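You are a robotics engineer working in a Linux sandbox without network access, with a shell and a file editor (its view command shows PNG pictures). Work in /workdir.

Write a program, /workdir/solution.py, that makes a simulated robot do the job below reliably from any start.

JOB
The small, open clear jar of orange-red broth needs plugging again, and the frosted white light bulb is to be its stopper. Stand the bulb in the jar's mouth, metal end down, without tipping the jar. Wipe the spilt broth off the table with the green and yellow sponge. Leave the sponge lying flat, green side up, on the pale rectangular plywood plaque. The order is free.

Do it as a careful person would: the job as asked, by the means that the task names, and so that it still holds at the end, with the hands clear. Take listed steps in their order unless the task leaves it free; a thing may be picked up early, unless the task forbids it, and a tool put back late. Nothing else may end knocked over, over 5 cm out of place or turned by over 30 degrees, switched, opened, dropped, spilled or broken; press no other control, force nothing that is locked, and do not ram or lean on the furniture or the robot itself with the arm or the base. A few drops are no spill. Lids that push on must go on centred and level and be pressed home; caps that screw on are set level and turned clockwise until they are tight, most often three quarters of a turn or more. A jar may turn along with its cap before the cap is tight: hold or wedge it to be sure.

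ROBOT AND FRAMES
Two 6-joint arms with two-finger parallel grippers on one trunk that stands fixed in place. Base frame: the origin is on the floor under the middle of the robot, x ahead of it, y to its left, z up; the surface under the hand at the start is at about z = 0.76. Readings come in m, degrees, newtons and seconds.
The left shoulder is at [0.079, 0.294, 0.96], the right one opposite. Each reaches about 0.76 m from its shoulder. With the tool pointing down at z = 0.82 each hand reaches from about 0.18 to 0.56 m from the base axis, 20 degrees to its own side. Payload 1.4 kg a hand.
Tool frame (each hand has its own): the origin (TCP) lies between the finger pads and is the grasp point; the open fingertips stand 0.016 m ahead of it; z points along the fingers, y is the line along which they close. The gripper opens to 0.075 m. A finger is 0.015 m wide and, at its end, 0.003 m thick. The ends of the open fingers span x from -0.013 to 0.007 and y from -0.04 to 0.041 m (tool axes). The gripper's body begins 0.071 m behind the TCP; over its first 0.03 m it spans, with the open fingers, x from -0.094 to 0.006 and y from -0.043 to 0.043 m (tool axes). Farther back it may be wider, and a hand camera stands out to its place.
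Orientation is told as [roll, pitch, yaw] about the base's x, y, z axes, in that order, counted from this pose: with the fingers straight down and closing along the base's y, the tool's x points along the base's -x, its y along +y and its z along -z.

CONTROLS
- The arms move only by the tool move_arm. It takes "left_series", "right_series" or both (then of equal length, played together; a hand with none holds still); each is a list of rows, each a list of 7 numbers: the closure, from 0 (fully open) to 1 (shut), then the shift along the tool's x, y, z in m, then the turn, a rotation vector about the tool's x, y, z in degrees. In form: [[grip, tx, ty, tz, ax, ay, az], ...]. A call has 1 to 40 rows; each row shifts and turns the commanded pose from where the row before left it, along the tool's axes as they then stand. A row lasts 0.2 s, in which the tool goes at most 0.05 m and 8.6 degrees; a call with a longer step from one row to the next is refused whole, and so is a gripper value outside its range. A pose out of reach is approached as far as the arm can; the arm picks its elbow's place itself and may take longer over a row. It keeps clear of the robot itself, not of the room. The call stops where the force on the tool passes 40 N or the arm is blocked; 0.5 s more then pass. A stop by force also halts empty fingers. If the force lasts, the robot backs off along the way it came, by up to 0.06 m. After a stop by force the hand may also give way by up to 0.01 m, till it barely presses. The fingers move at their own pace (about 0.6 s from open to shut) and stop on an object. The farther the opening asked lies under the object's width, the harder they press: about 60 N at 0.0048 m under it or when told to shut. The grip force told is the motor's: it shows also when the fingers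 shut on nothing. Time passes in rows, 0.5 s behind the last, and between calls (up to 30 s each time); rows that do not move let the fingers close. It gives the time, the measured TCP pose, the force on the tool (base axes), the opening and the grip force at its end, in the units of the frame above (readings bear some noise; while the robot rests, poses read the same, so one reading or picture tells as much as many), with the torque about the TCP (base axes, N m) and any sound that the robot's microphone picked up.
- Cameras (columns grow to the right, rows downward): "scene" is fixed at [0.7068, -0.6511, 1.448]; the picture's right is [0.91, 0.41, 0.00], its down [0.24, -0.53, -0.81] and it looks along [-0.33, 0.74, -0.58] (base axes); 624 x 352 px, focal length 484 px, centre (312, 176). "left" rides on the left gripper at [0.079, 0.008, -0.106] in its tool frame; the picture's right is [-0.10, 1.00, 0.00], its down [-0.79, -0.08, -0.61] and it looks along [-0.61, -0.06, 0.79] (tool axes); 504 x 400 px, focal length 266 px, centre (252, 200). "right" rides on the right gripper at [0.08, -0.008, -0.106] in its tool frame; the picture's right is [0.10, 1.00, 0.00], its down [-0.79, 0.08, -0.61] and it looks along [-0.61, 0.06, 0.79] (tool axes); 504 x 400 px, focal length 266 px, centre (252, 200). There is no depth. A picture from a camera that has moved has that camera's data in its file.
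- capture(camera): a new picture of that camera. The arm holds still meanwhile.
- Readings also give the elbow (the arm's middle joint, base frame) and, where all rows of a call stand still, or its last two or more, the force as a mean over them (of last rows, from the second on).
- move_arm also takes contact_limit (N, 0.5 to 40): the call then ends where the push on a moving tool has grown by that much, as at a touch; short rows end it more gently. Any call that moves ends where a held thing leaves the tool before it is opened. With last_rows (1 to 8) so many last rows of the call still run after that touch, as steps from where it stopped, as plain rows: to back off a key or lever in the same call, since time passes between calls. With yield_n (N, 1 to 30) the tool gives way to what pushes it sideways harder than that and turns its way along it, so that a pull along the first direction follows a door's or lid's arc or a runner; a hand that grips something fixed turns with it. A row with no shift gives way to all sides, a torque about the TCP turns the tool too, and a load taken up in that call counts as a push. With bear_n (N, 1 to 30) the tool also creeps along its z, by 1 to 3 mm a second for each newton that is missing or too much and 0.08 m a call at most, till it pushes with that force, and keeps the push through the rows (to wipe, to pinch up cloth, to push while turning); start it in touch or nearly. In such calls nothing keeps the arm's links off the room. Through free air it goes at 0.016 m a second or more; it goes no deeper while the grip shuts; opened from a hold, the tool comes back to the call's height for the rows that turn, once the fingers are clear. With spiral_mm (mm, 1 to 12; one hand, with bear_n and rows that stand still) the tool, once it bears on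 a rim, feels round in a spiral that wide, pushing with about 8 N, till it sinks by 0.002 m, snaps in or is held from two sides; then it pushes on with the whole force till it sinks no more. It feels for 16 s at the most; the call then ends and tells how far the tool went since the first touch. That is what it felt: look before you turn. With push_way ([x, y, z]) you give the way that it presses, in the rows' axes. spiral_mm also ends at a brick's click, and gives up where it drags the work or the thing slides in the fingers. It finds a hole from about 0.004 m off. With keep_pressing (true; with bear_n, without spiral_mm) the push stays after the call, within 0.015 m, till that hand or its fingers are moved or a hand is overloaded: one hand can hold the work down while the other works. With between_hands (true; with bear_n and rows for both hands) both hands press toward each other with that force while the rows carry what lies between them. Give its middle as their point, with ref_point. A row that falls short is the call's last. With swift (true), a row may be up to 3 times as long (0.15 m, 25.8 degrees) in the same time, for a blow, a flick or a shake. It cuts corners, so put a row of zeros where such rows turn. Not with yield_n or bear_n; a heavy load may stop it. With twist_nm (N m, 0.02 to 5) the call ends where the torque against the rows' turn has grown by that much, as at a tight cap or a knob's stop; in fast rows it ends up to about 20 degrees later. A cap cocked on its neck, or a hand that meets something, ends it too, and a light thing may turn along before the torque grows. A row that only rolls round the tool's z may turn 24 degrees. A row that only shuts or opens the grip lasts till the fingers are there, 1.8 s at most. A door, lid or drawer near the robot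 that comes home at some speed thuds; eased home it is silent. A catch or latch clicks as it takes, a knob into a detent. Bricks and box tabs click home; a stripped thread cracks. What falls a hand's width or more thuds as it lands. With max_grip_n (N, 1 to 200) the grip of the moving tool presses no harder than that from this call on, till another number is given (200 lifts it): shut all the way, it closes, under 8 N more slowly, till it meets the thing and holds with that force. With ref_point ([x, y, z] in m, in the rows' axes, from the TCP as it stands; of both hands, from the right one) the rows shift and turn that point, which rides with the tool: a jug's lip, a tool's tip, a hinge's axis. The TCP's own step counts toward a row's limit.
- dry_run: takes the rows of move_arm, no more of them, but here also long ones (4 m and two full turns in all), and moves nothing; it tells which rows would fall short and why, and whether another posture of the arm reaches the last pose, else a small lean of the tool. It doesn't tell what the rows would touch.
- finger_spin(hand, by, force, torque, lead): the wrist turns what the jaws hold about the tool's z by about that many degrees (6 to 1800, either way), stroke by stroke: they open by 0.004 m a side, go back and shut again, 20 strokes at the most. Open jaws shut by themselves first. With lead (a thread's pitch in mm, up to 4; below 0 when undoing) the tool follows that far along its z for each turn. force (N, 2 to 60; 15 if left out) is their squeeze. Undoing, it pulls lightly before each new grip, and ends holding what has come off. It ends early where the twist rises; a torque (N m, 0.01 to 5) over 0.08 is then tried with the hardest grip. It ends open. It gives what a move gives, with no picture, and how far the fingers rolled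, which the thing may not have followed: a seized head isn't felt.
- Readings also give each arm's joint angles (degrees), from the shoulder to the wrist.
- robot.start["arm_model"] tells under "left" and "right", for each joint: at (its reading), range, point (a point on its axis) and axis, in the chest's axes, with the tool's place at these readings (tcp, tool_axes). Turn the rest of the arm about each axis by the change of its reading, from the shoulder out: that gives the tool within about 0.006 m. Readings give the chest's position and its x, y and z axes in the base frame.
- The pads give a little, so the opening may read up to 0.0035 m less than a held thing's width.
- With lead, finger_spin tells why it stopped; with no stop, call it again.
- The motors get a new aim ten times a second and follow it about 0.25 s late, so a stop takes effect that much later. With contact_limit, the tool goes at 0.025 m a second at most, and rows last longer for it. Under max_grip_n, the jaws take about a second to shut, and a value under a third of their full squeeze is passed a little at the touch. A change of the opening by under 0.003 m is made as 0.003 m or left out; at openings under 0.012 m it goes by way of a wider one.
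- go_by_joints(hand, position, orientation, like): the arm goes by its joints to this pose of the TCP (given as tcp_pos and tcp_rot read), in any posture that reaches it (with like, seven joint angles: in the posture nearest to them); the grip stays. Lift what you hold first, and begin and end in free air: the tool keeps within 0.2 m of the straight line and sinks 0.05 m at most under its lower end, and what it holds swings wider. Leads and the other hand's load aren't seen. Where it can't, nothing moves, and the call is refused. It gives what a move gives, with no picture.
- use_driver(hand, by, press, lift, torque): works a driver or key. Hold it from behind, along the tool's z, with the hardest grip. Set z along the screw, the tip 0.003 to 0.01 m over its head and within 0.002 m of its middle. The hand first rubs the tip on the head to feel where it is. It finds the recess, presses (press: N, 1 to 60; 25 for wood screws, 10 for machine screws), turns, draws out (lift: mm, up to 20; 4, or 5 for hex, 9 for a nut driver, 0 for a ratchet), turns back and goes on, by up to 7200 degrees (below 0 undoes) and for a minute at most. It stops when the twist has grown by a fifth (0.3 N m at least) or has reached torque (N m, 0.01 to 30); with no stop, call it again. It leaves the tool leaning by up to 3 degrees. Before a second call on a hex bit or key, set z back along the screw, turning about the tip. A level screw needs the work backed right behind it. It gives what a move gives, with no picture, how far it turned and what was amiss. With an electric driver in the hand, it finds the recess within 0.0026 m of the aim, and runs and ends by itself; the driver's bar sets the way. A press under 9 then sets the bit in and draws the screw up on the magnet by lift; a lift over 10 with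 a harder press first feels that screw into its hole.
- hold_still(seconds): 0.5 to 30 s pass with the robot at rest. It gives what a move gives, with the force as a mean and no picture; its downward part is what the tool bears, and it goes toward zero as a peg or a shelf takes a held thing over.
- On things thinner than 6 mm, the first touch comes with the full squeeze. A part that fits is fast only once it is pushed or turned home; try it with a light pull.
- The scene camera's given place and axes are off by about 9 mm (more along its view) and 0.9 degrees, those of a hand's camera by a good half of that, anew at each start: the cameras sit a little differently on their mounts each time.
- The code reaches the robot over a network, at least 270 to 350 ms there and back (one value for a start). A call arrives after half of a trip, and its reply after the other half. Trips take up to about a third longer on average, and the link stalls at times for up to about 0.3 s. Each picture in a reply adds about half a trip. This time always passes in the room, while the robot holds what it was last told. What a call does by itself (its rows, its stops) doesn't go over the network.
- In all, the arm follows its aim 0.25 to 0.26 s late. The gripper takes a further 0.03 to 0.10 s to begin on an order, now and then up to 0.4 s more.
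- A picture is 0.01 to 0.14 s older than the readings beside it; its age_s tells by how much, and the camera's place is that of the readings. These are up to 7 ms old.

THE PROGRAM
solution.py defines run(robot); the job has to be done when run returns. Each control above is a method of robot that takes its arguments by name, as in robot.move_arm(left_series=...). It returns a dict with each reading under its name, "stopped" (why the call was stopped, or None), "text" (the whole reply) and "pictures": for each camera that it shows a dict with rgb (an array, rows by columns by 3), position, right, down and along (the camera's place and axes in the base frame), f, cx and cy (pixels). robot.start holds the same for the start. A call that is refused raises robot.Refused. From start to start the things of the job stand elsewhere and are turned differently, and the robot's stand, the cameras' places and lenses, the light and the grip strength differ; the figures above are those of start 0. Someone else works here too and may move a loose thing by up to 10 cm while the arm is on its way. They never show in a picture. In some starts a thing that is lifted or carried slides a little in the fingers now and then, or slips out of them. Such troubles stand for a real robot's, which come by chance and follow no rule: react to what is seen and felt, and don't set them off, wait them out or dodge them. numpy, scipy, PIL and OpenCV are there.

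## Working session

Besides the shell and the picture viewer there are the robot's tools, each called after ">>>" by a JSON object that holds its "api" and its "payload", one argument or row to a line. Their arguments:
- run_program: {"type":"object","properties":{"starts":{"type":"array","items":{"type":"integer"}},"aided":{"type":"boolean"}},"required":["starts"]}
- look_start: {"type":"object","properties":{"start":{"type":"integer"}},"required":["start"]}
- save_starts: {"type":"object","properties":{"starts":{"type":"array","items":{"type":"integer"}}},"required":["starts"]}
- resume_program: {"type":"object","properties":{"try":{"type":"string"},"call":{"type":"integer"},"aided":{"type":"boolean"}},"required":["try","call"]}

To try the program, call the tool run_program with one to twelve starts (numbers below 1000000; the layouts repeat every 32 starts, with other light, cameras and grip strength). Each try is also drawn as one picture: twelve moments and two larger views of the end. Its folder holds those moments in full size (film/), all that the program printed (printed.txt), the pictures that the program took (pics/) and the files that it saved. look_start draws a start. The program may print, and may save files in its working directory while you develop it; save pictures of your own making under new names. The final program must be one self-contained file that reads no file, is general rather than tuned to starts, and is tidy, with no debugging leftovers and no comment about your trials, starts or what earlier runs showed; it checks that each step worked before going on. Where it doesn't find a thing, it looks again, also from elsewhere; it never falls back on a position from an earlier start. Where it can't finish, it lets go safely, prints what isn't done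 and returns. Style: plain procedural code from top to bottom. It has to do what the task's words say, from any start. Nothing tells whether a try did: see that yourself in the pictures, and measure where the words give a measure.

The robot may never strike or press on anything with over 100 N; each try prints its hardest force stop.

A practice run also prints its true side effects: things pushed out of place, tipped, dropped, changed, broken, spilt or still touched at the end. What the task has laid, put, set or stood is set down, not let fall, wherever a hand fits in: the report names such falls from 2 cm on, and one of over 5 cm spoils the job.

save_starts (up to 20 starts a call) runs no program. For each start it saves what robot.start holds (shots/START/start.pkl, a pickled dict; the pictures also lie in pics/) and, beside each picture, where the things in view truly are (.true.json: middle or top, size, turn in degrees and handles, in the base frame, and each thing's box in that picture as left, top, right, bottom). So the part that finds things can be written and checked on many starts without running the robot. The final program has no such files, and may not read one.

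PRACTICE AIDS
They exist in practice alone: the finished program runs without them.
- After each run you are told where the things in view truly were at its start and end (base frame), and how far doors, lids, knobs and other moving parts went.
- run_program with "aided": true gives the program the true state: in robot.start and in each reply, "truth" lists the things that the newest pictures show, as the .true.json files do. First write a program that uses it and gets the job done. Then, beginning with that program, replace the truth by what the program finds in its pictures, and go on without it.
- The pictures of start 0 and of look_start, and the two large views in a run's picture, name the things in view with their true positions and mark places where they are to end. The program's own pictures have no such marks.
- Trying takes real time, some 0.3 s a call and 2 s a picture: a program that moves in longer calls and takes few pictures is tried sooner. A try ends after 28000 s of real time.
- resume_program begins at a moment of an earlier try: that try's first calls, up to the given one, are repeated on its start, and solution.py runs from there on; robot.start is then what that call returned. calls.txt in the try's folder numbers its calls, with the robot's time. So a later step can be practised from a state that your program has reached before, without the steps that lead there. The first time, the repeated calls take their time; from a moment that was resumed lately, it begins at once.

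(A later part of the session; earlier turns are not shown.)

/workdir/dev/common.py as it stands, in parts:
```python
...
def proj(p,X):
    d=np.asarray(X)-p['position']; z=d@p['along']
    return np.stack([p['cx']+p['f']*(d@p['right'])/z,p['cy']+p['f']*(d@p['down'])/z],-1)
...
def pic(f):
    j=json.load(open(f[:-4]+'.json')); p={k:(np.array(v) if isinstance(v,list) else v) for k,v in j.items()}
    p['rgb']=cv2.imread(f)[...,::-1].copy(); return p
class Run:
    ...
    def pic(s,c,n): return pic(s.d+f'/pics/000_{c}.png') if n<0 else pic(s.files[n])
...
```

View /workdir/pics/pairs_a.png

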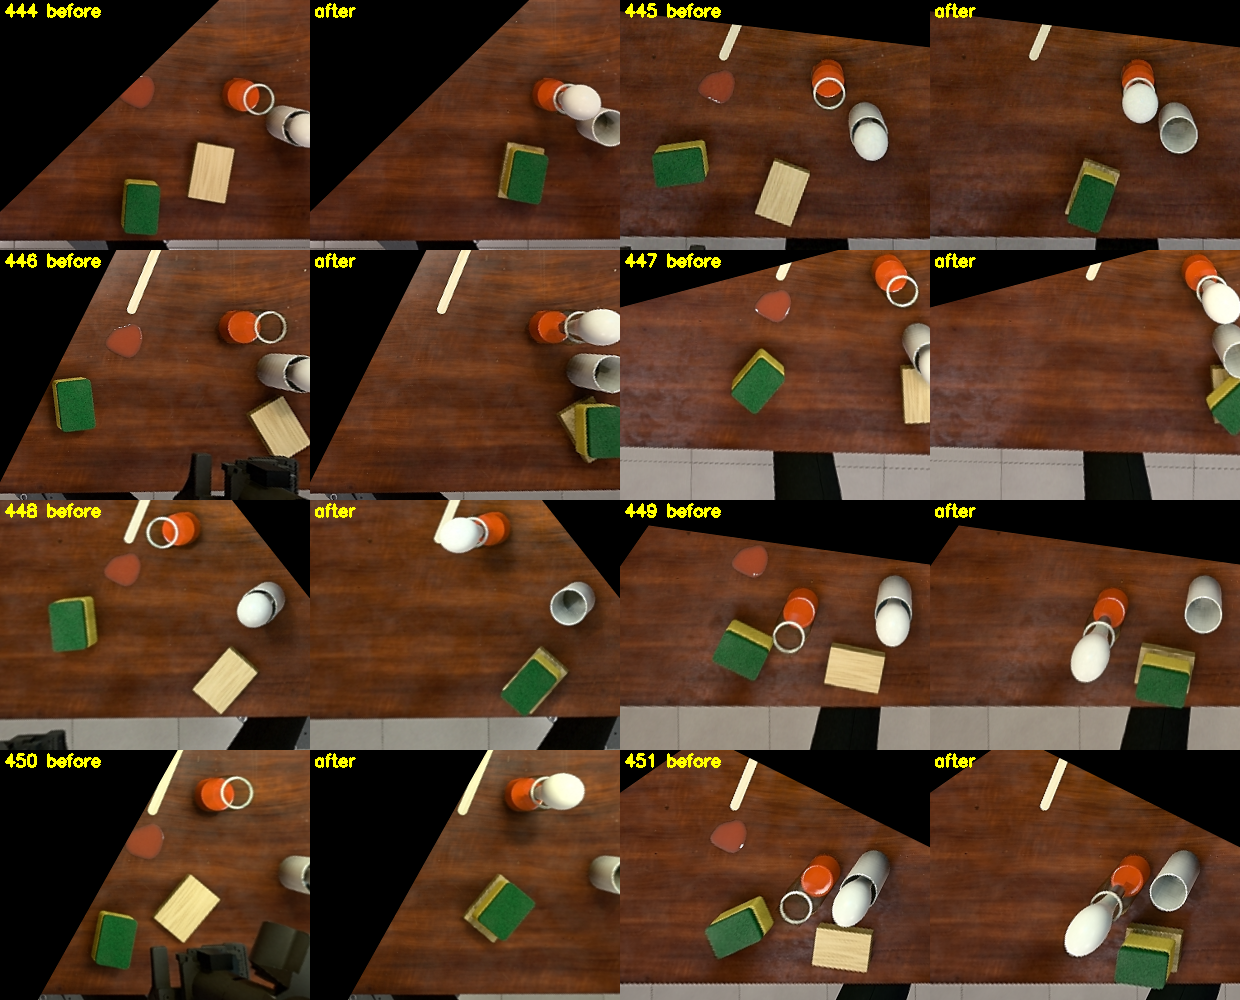

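View /workdir/pics/pairs_b.png

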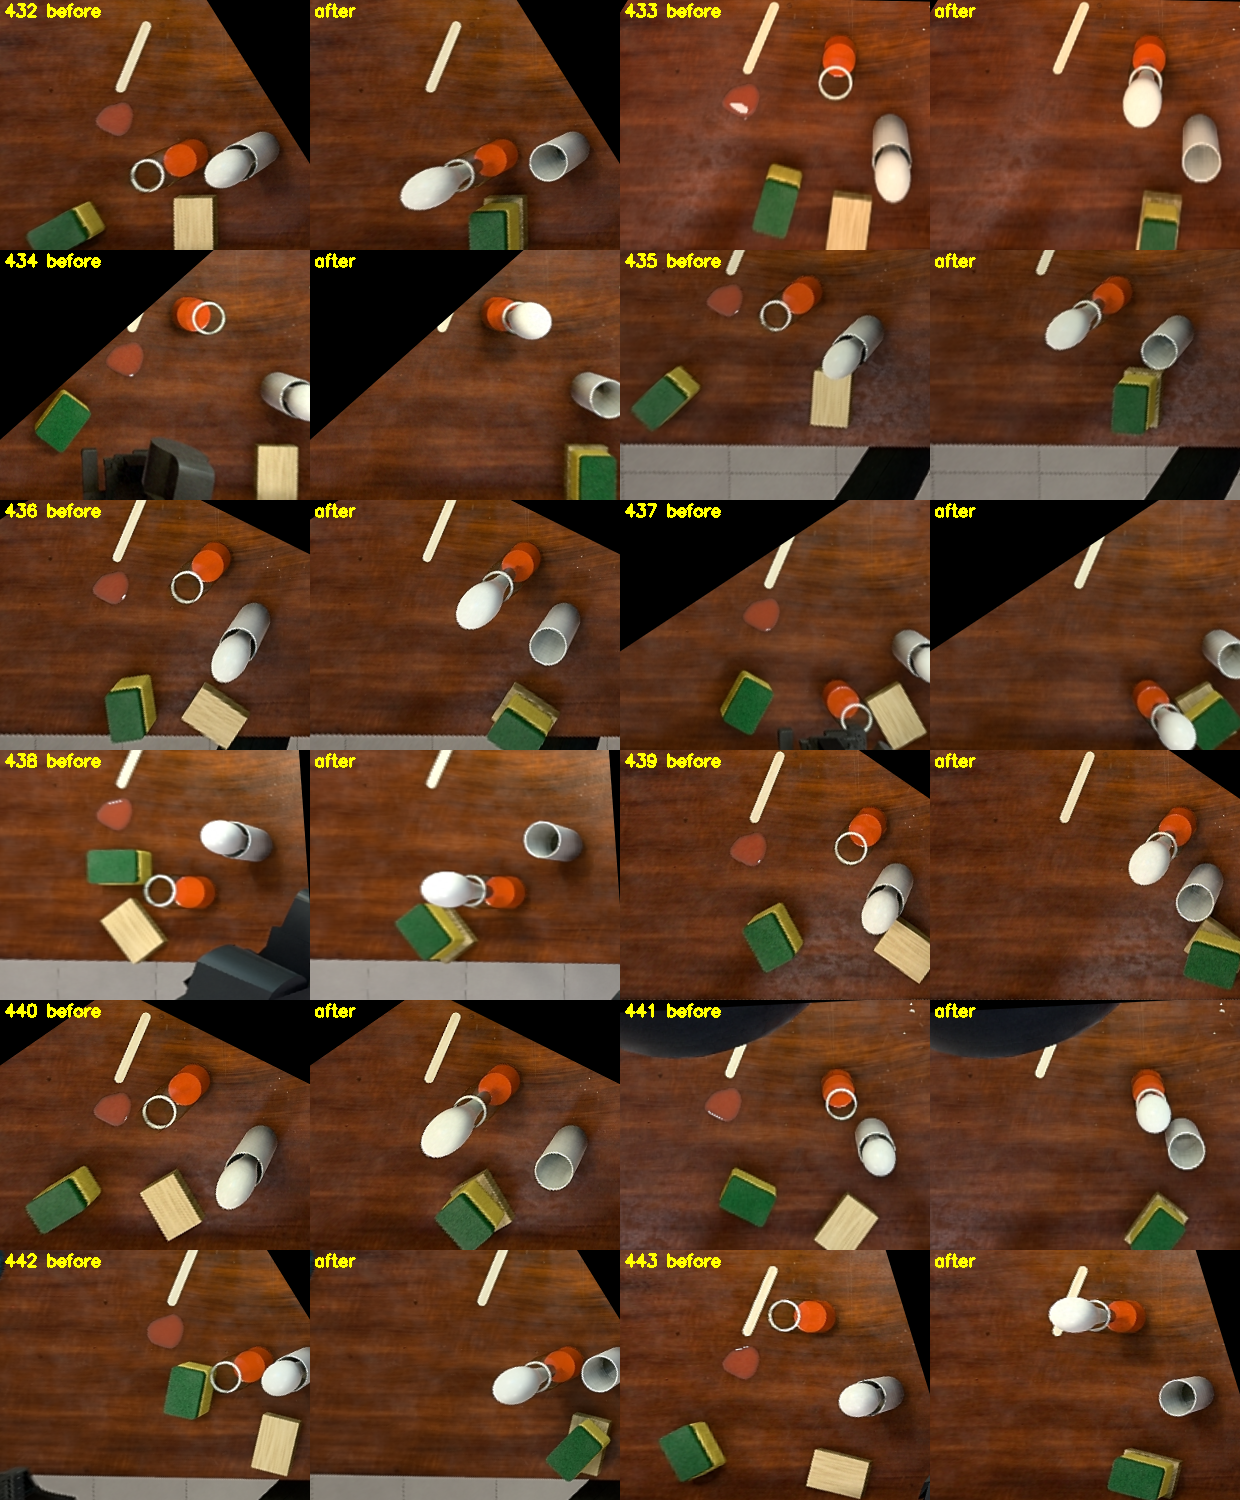

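View /workdir/pics/pairs_c.png

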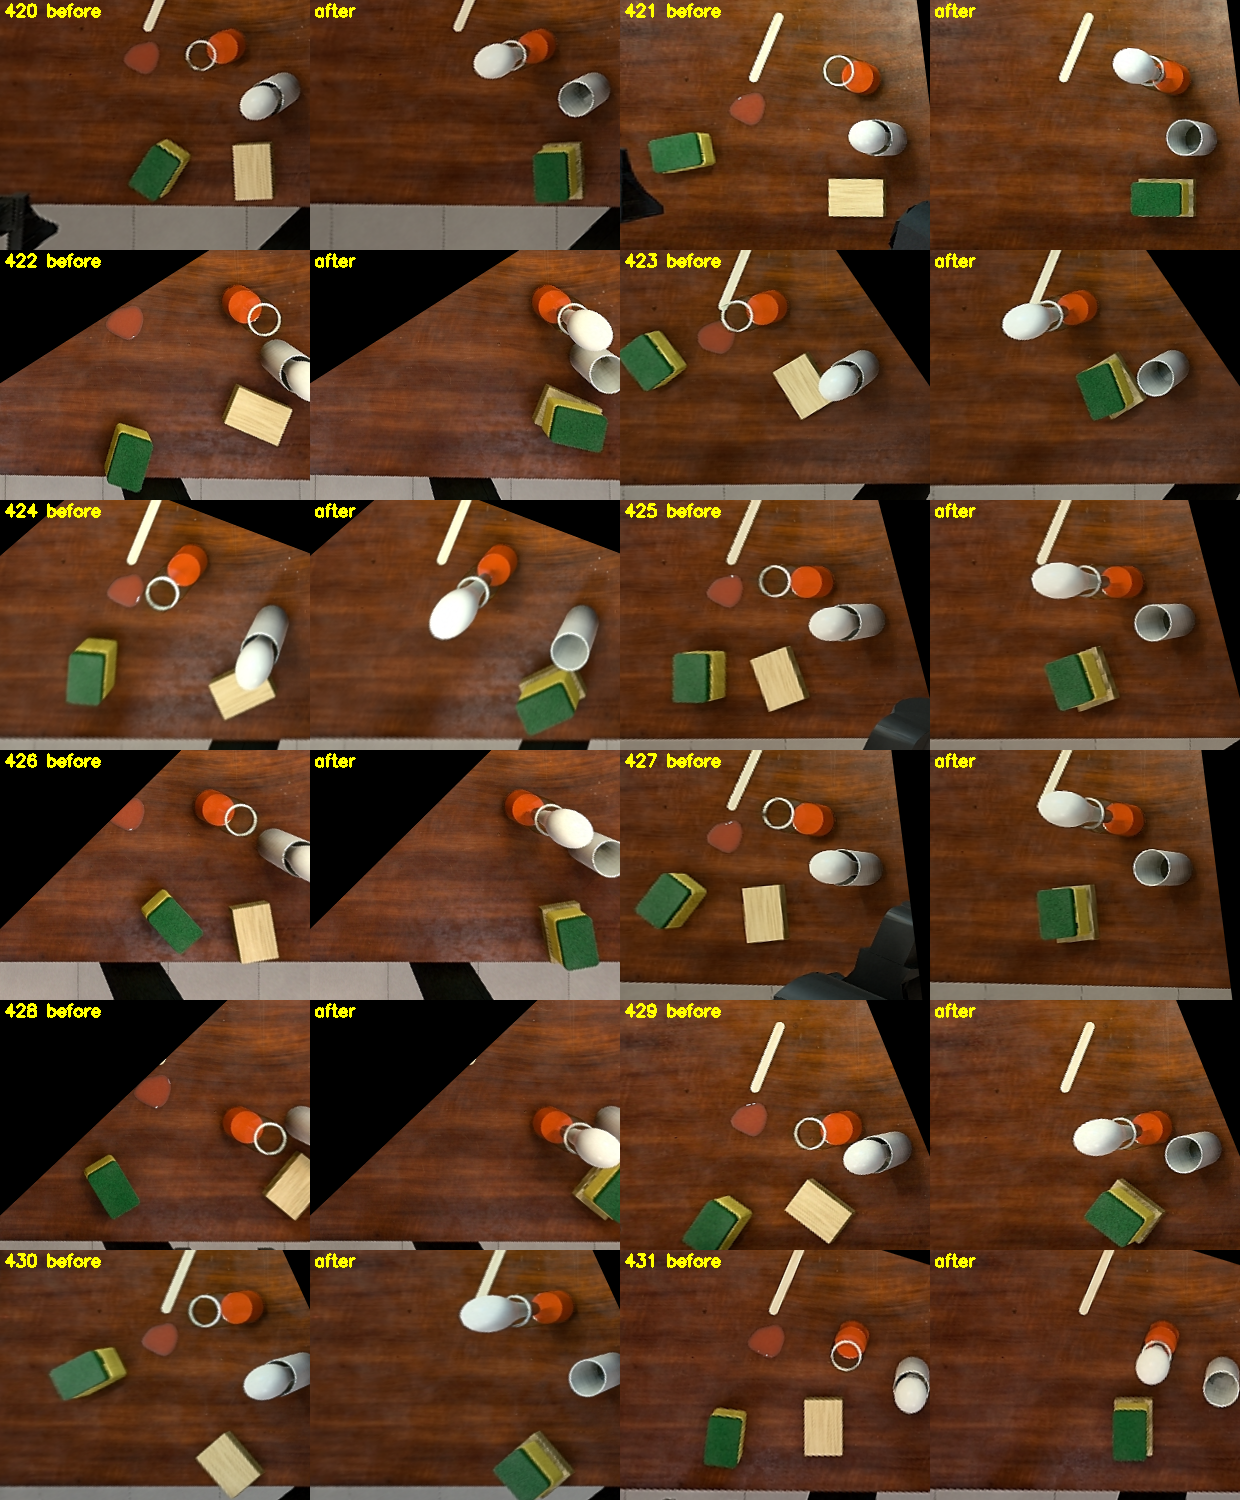

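```bash
cd /workdir/dev && cat > t38.py <<'EOF'
import sys
from common import *
d='/workdir/runs/033_start444'
ims=[]
for f in sorted(glob.glob(d+'/pics/*_left.png')):
    p=pic(f); P=np.array([.535,.125,.76]); dd=P-np.asarray(p['position'])
    if dd@np.asarray(p['along'])<=0: continue
    u=proj(p,P)
    if not(30<u[0]<474 and 30<u[1]<370): continue
    im=cv2.resize(p['rgb'][...,::-1].copy(),(315,250)); cv2.circle(im,tuple((u*.625).astype(int)),34,(255,255,0),1)
    cv2.putText(im,f.split('/')[-1],(4,16),0,.5,(0,255,255),2); ims.append(im)
print(len(ims))
if len(ims)>12: ims=ims[:4]+ims[-8:]
ims+=[ims[0]*0]*(-len(ims)%4)
cv2.imwrite('/workdir/pics/hand444.png',np.vstack([np.hstack(ims[i:i+4]) for i in range(0,len(ims),4)]))
EOF
python t38.py
```

```text
13
```

```bash
cd /workdir/dev && cat > t38.py <<'EOF'
import sys
from common import *
rows=[]
for d,P in [('033_start444',[.535,.125,.76]),('031_start426',[.59,.145,.76]),('031_start423',[.545,.21,.76])]:
    ims=[]; P=np.array(P)
    for f in sorted(glob.glob('/workdir/runs/'+d+'/pics/*_left.png')):
        p=pic(f); dd=P-np.asarray(p['position'])
        if dd@np.asarray(p['along'])<=0: continue
        u=proj(p,P)
        if not(30<u[0]<474 and 30<u[1]<240): continue
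        im=cv2.resize(p['rgb'][...,::-1].copy(),(315,250)); cv2.circle(im,tuple((u*.625).astype(int)),34,(255,255,0),1)
        cv2.putText(im,d[-3:]+' '+f.split('/')[-1],(4,16),0,.5,(0,255,255),2); ims.append(im)
    ims=ims[:2]+ims[-3:]
    rows.append(np.hstack(ims+[ims[0]*0]*(5-len(ims))))
cv2.imwrite('/workdir/pics/hand3.png',np.vstack(rows))
EOF
python t38.py; md5sum ../solution.py; grep -nE "open\(|imread|imwrite|pickle|truth|np\.load|np\.save" ../solution.py | head
```

```text
e7208fbb2c51ed86a9543b031ea1ab36  ../solution.py
```

View /workdir/pics/hand3.png

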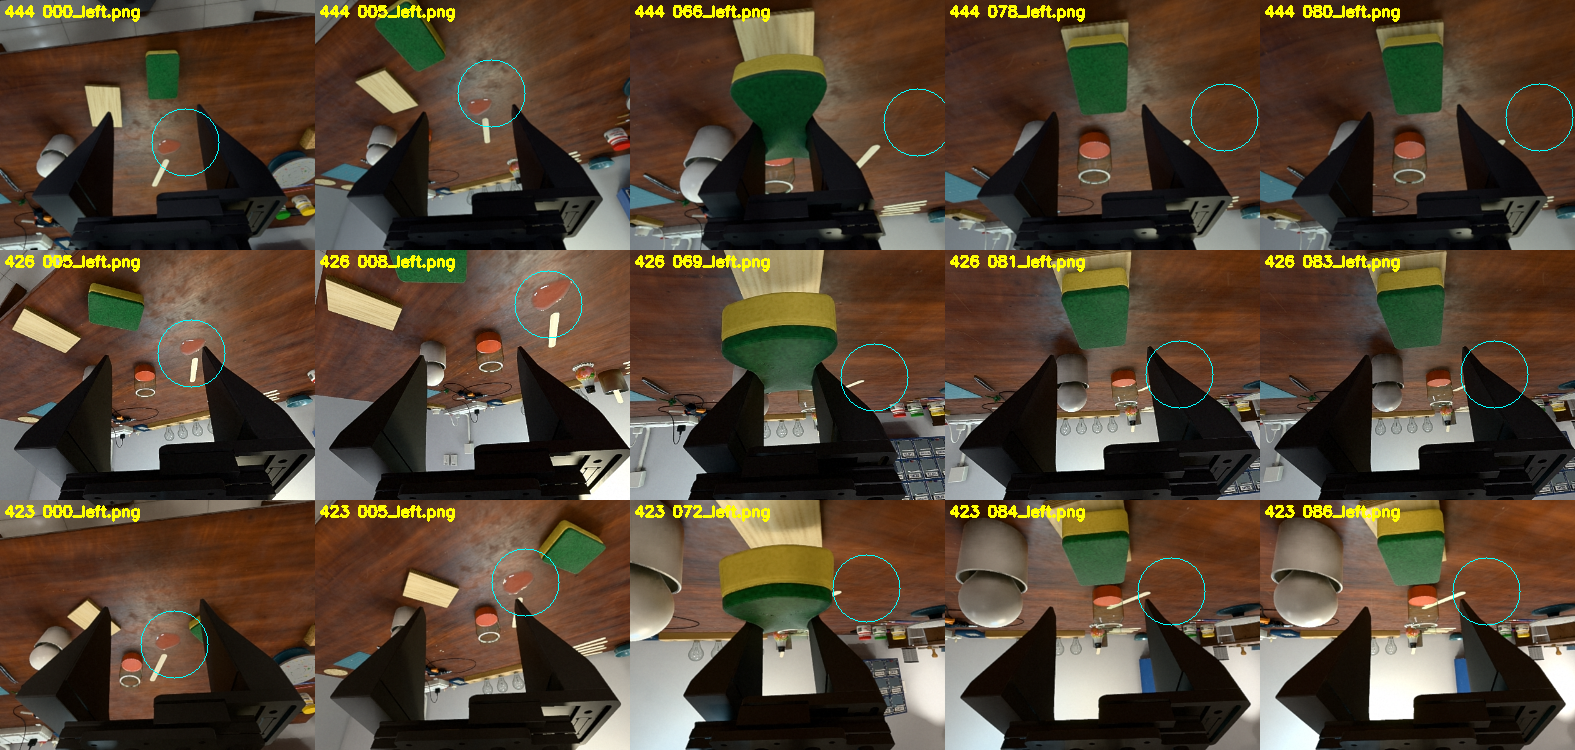

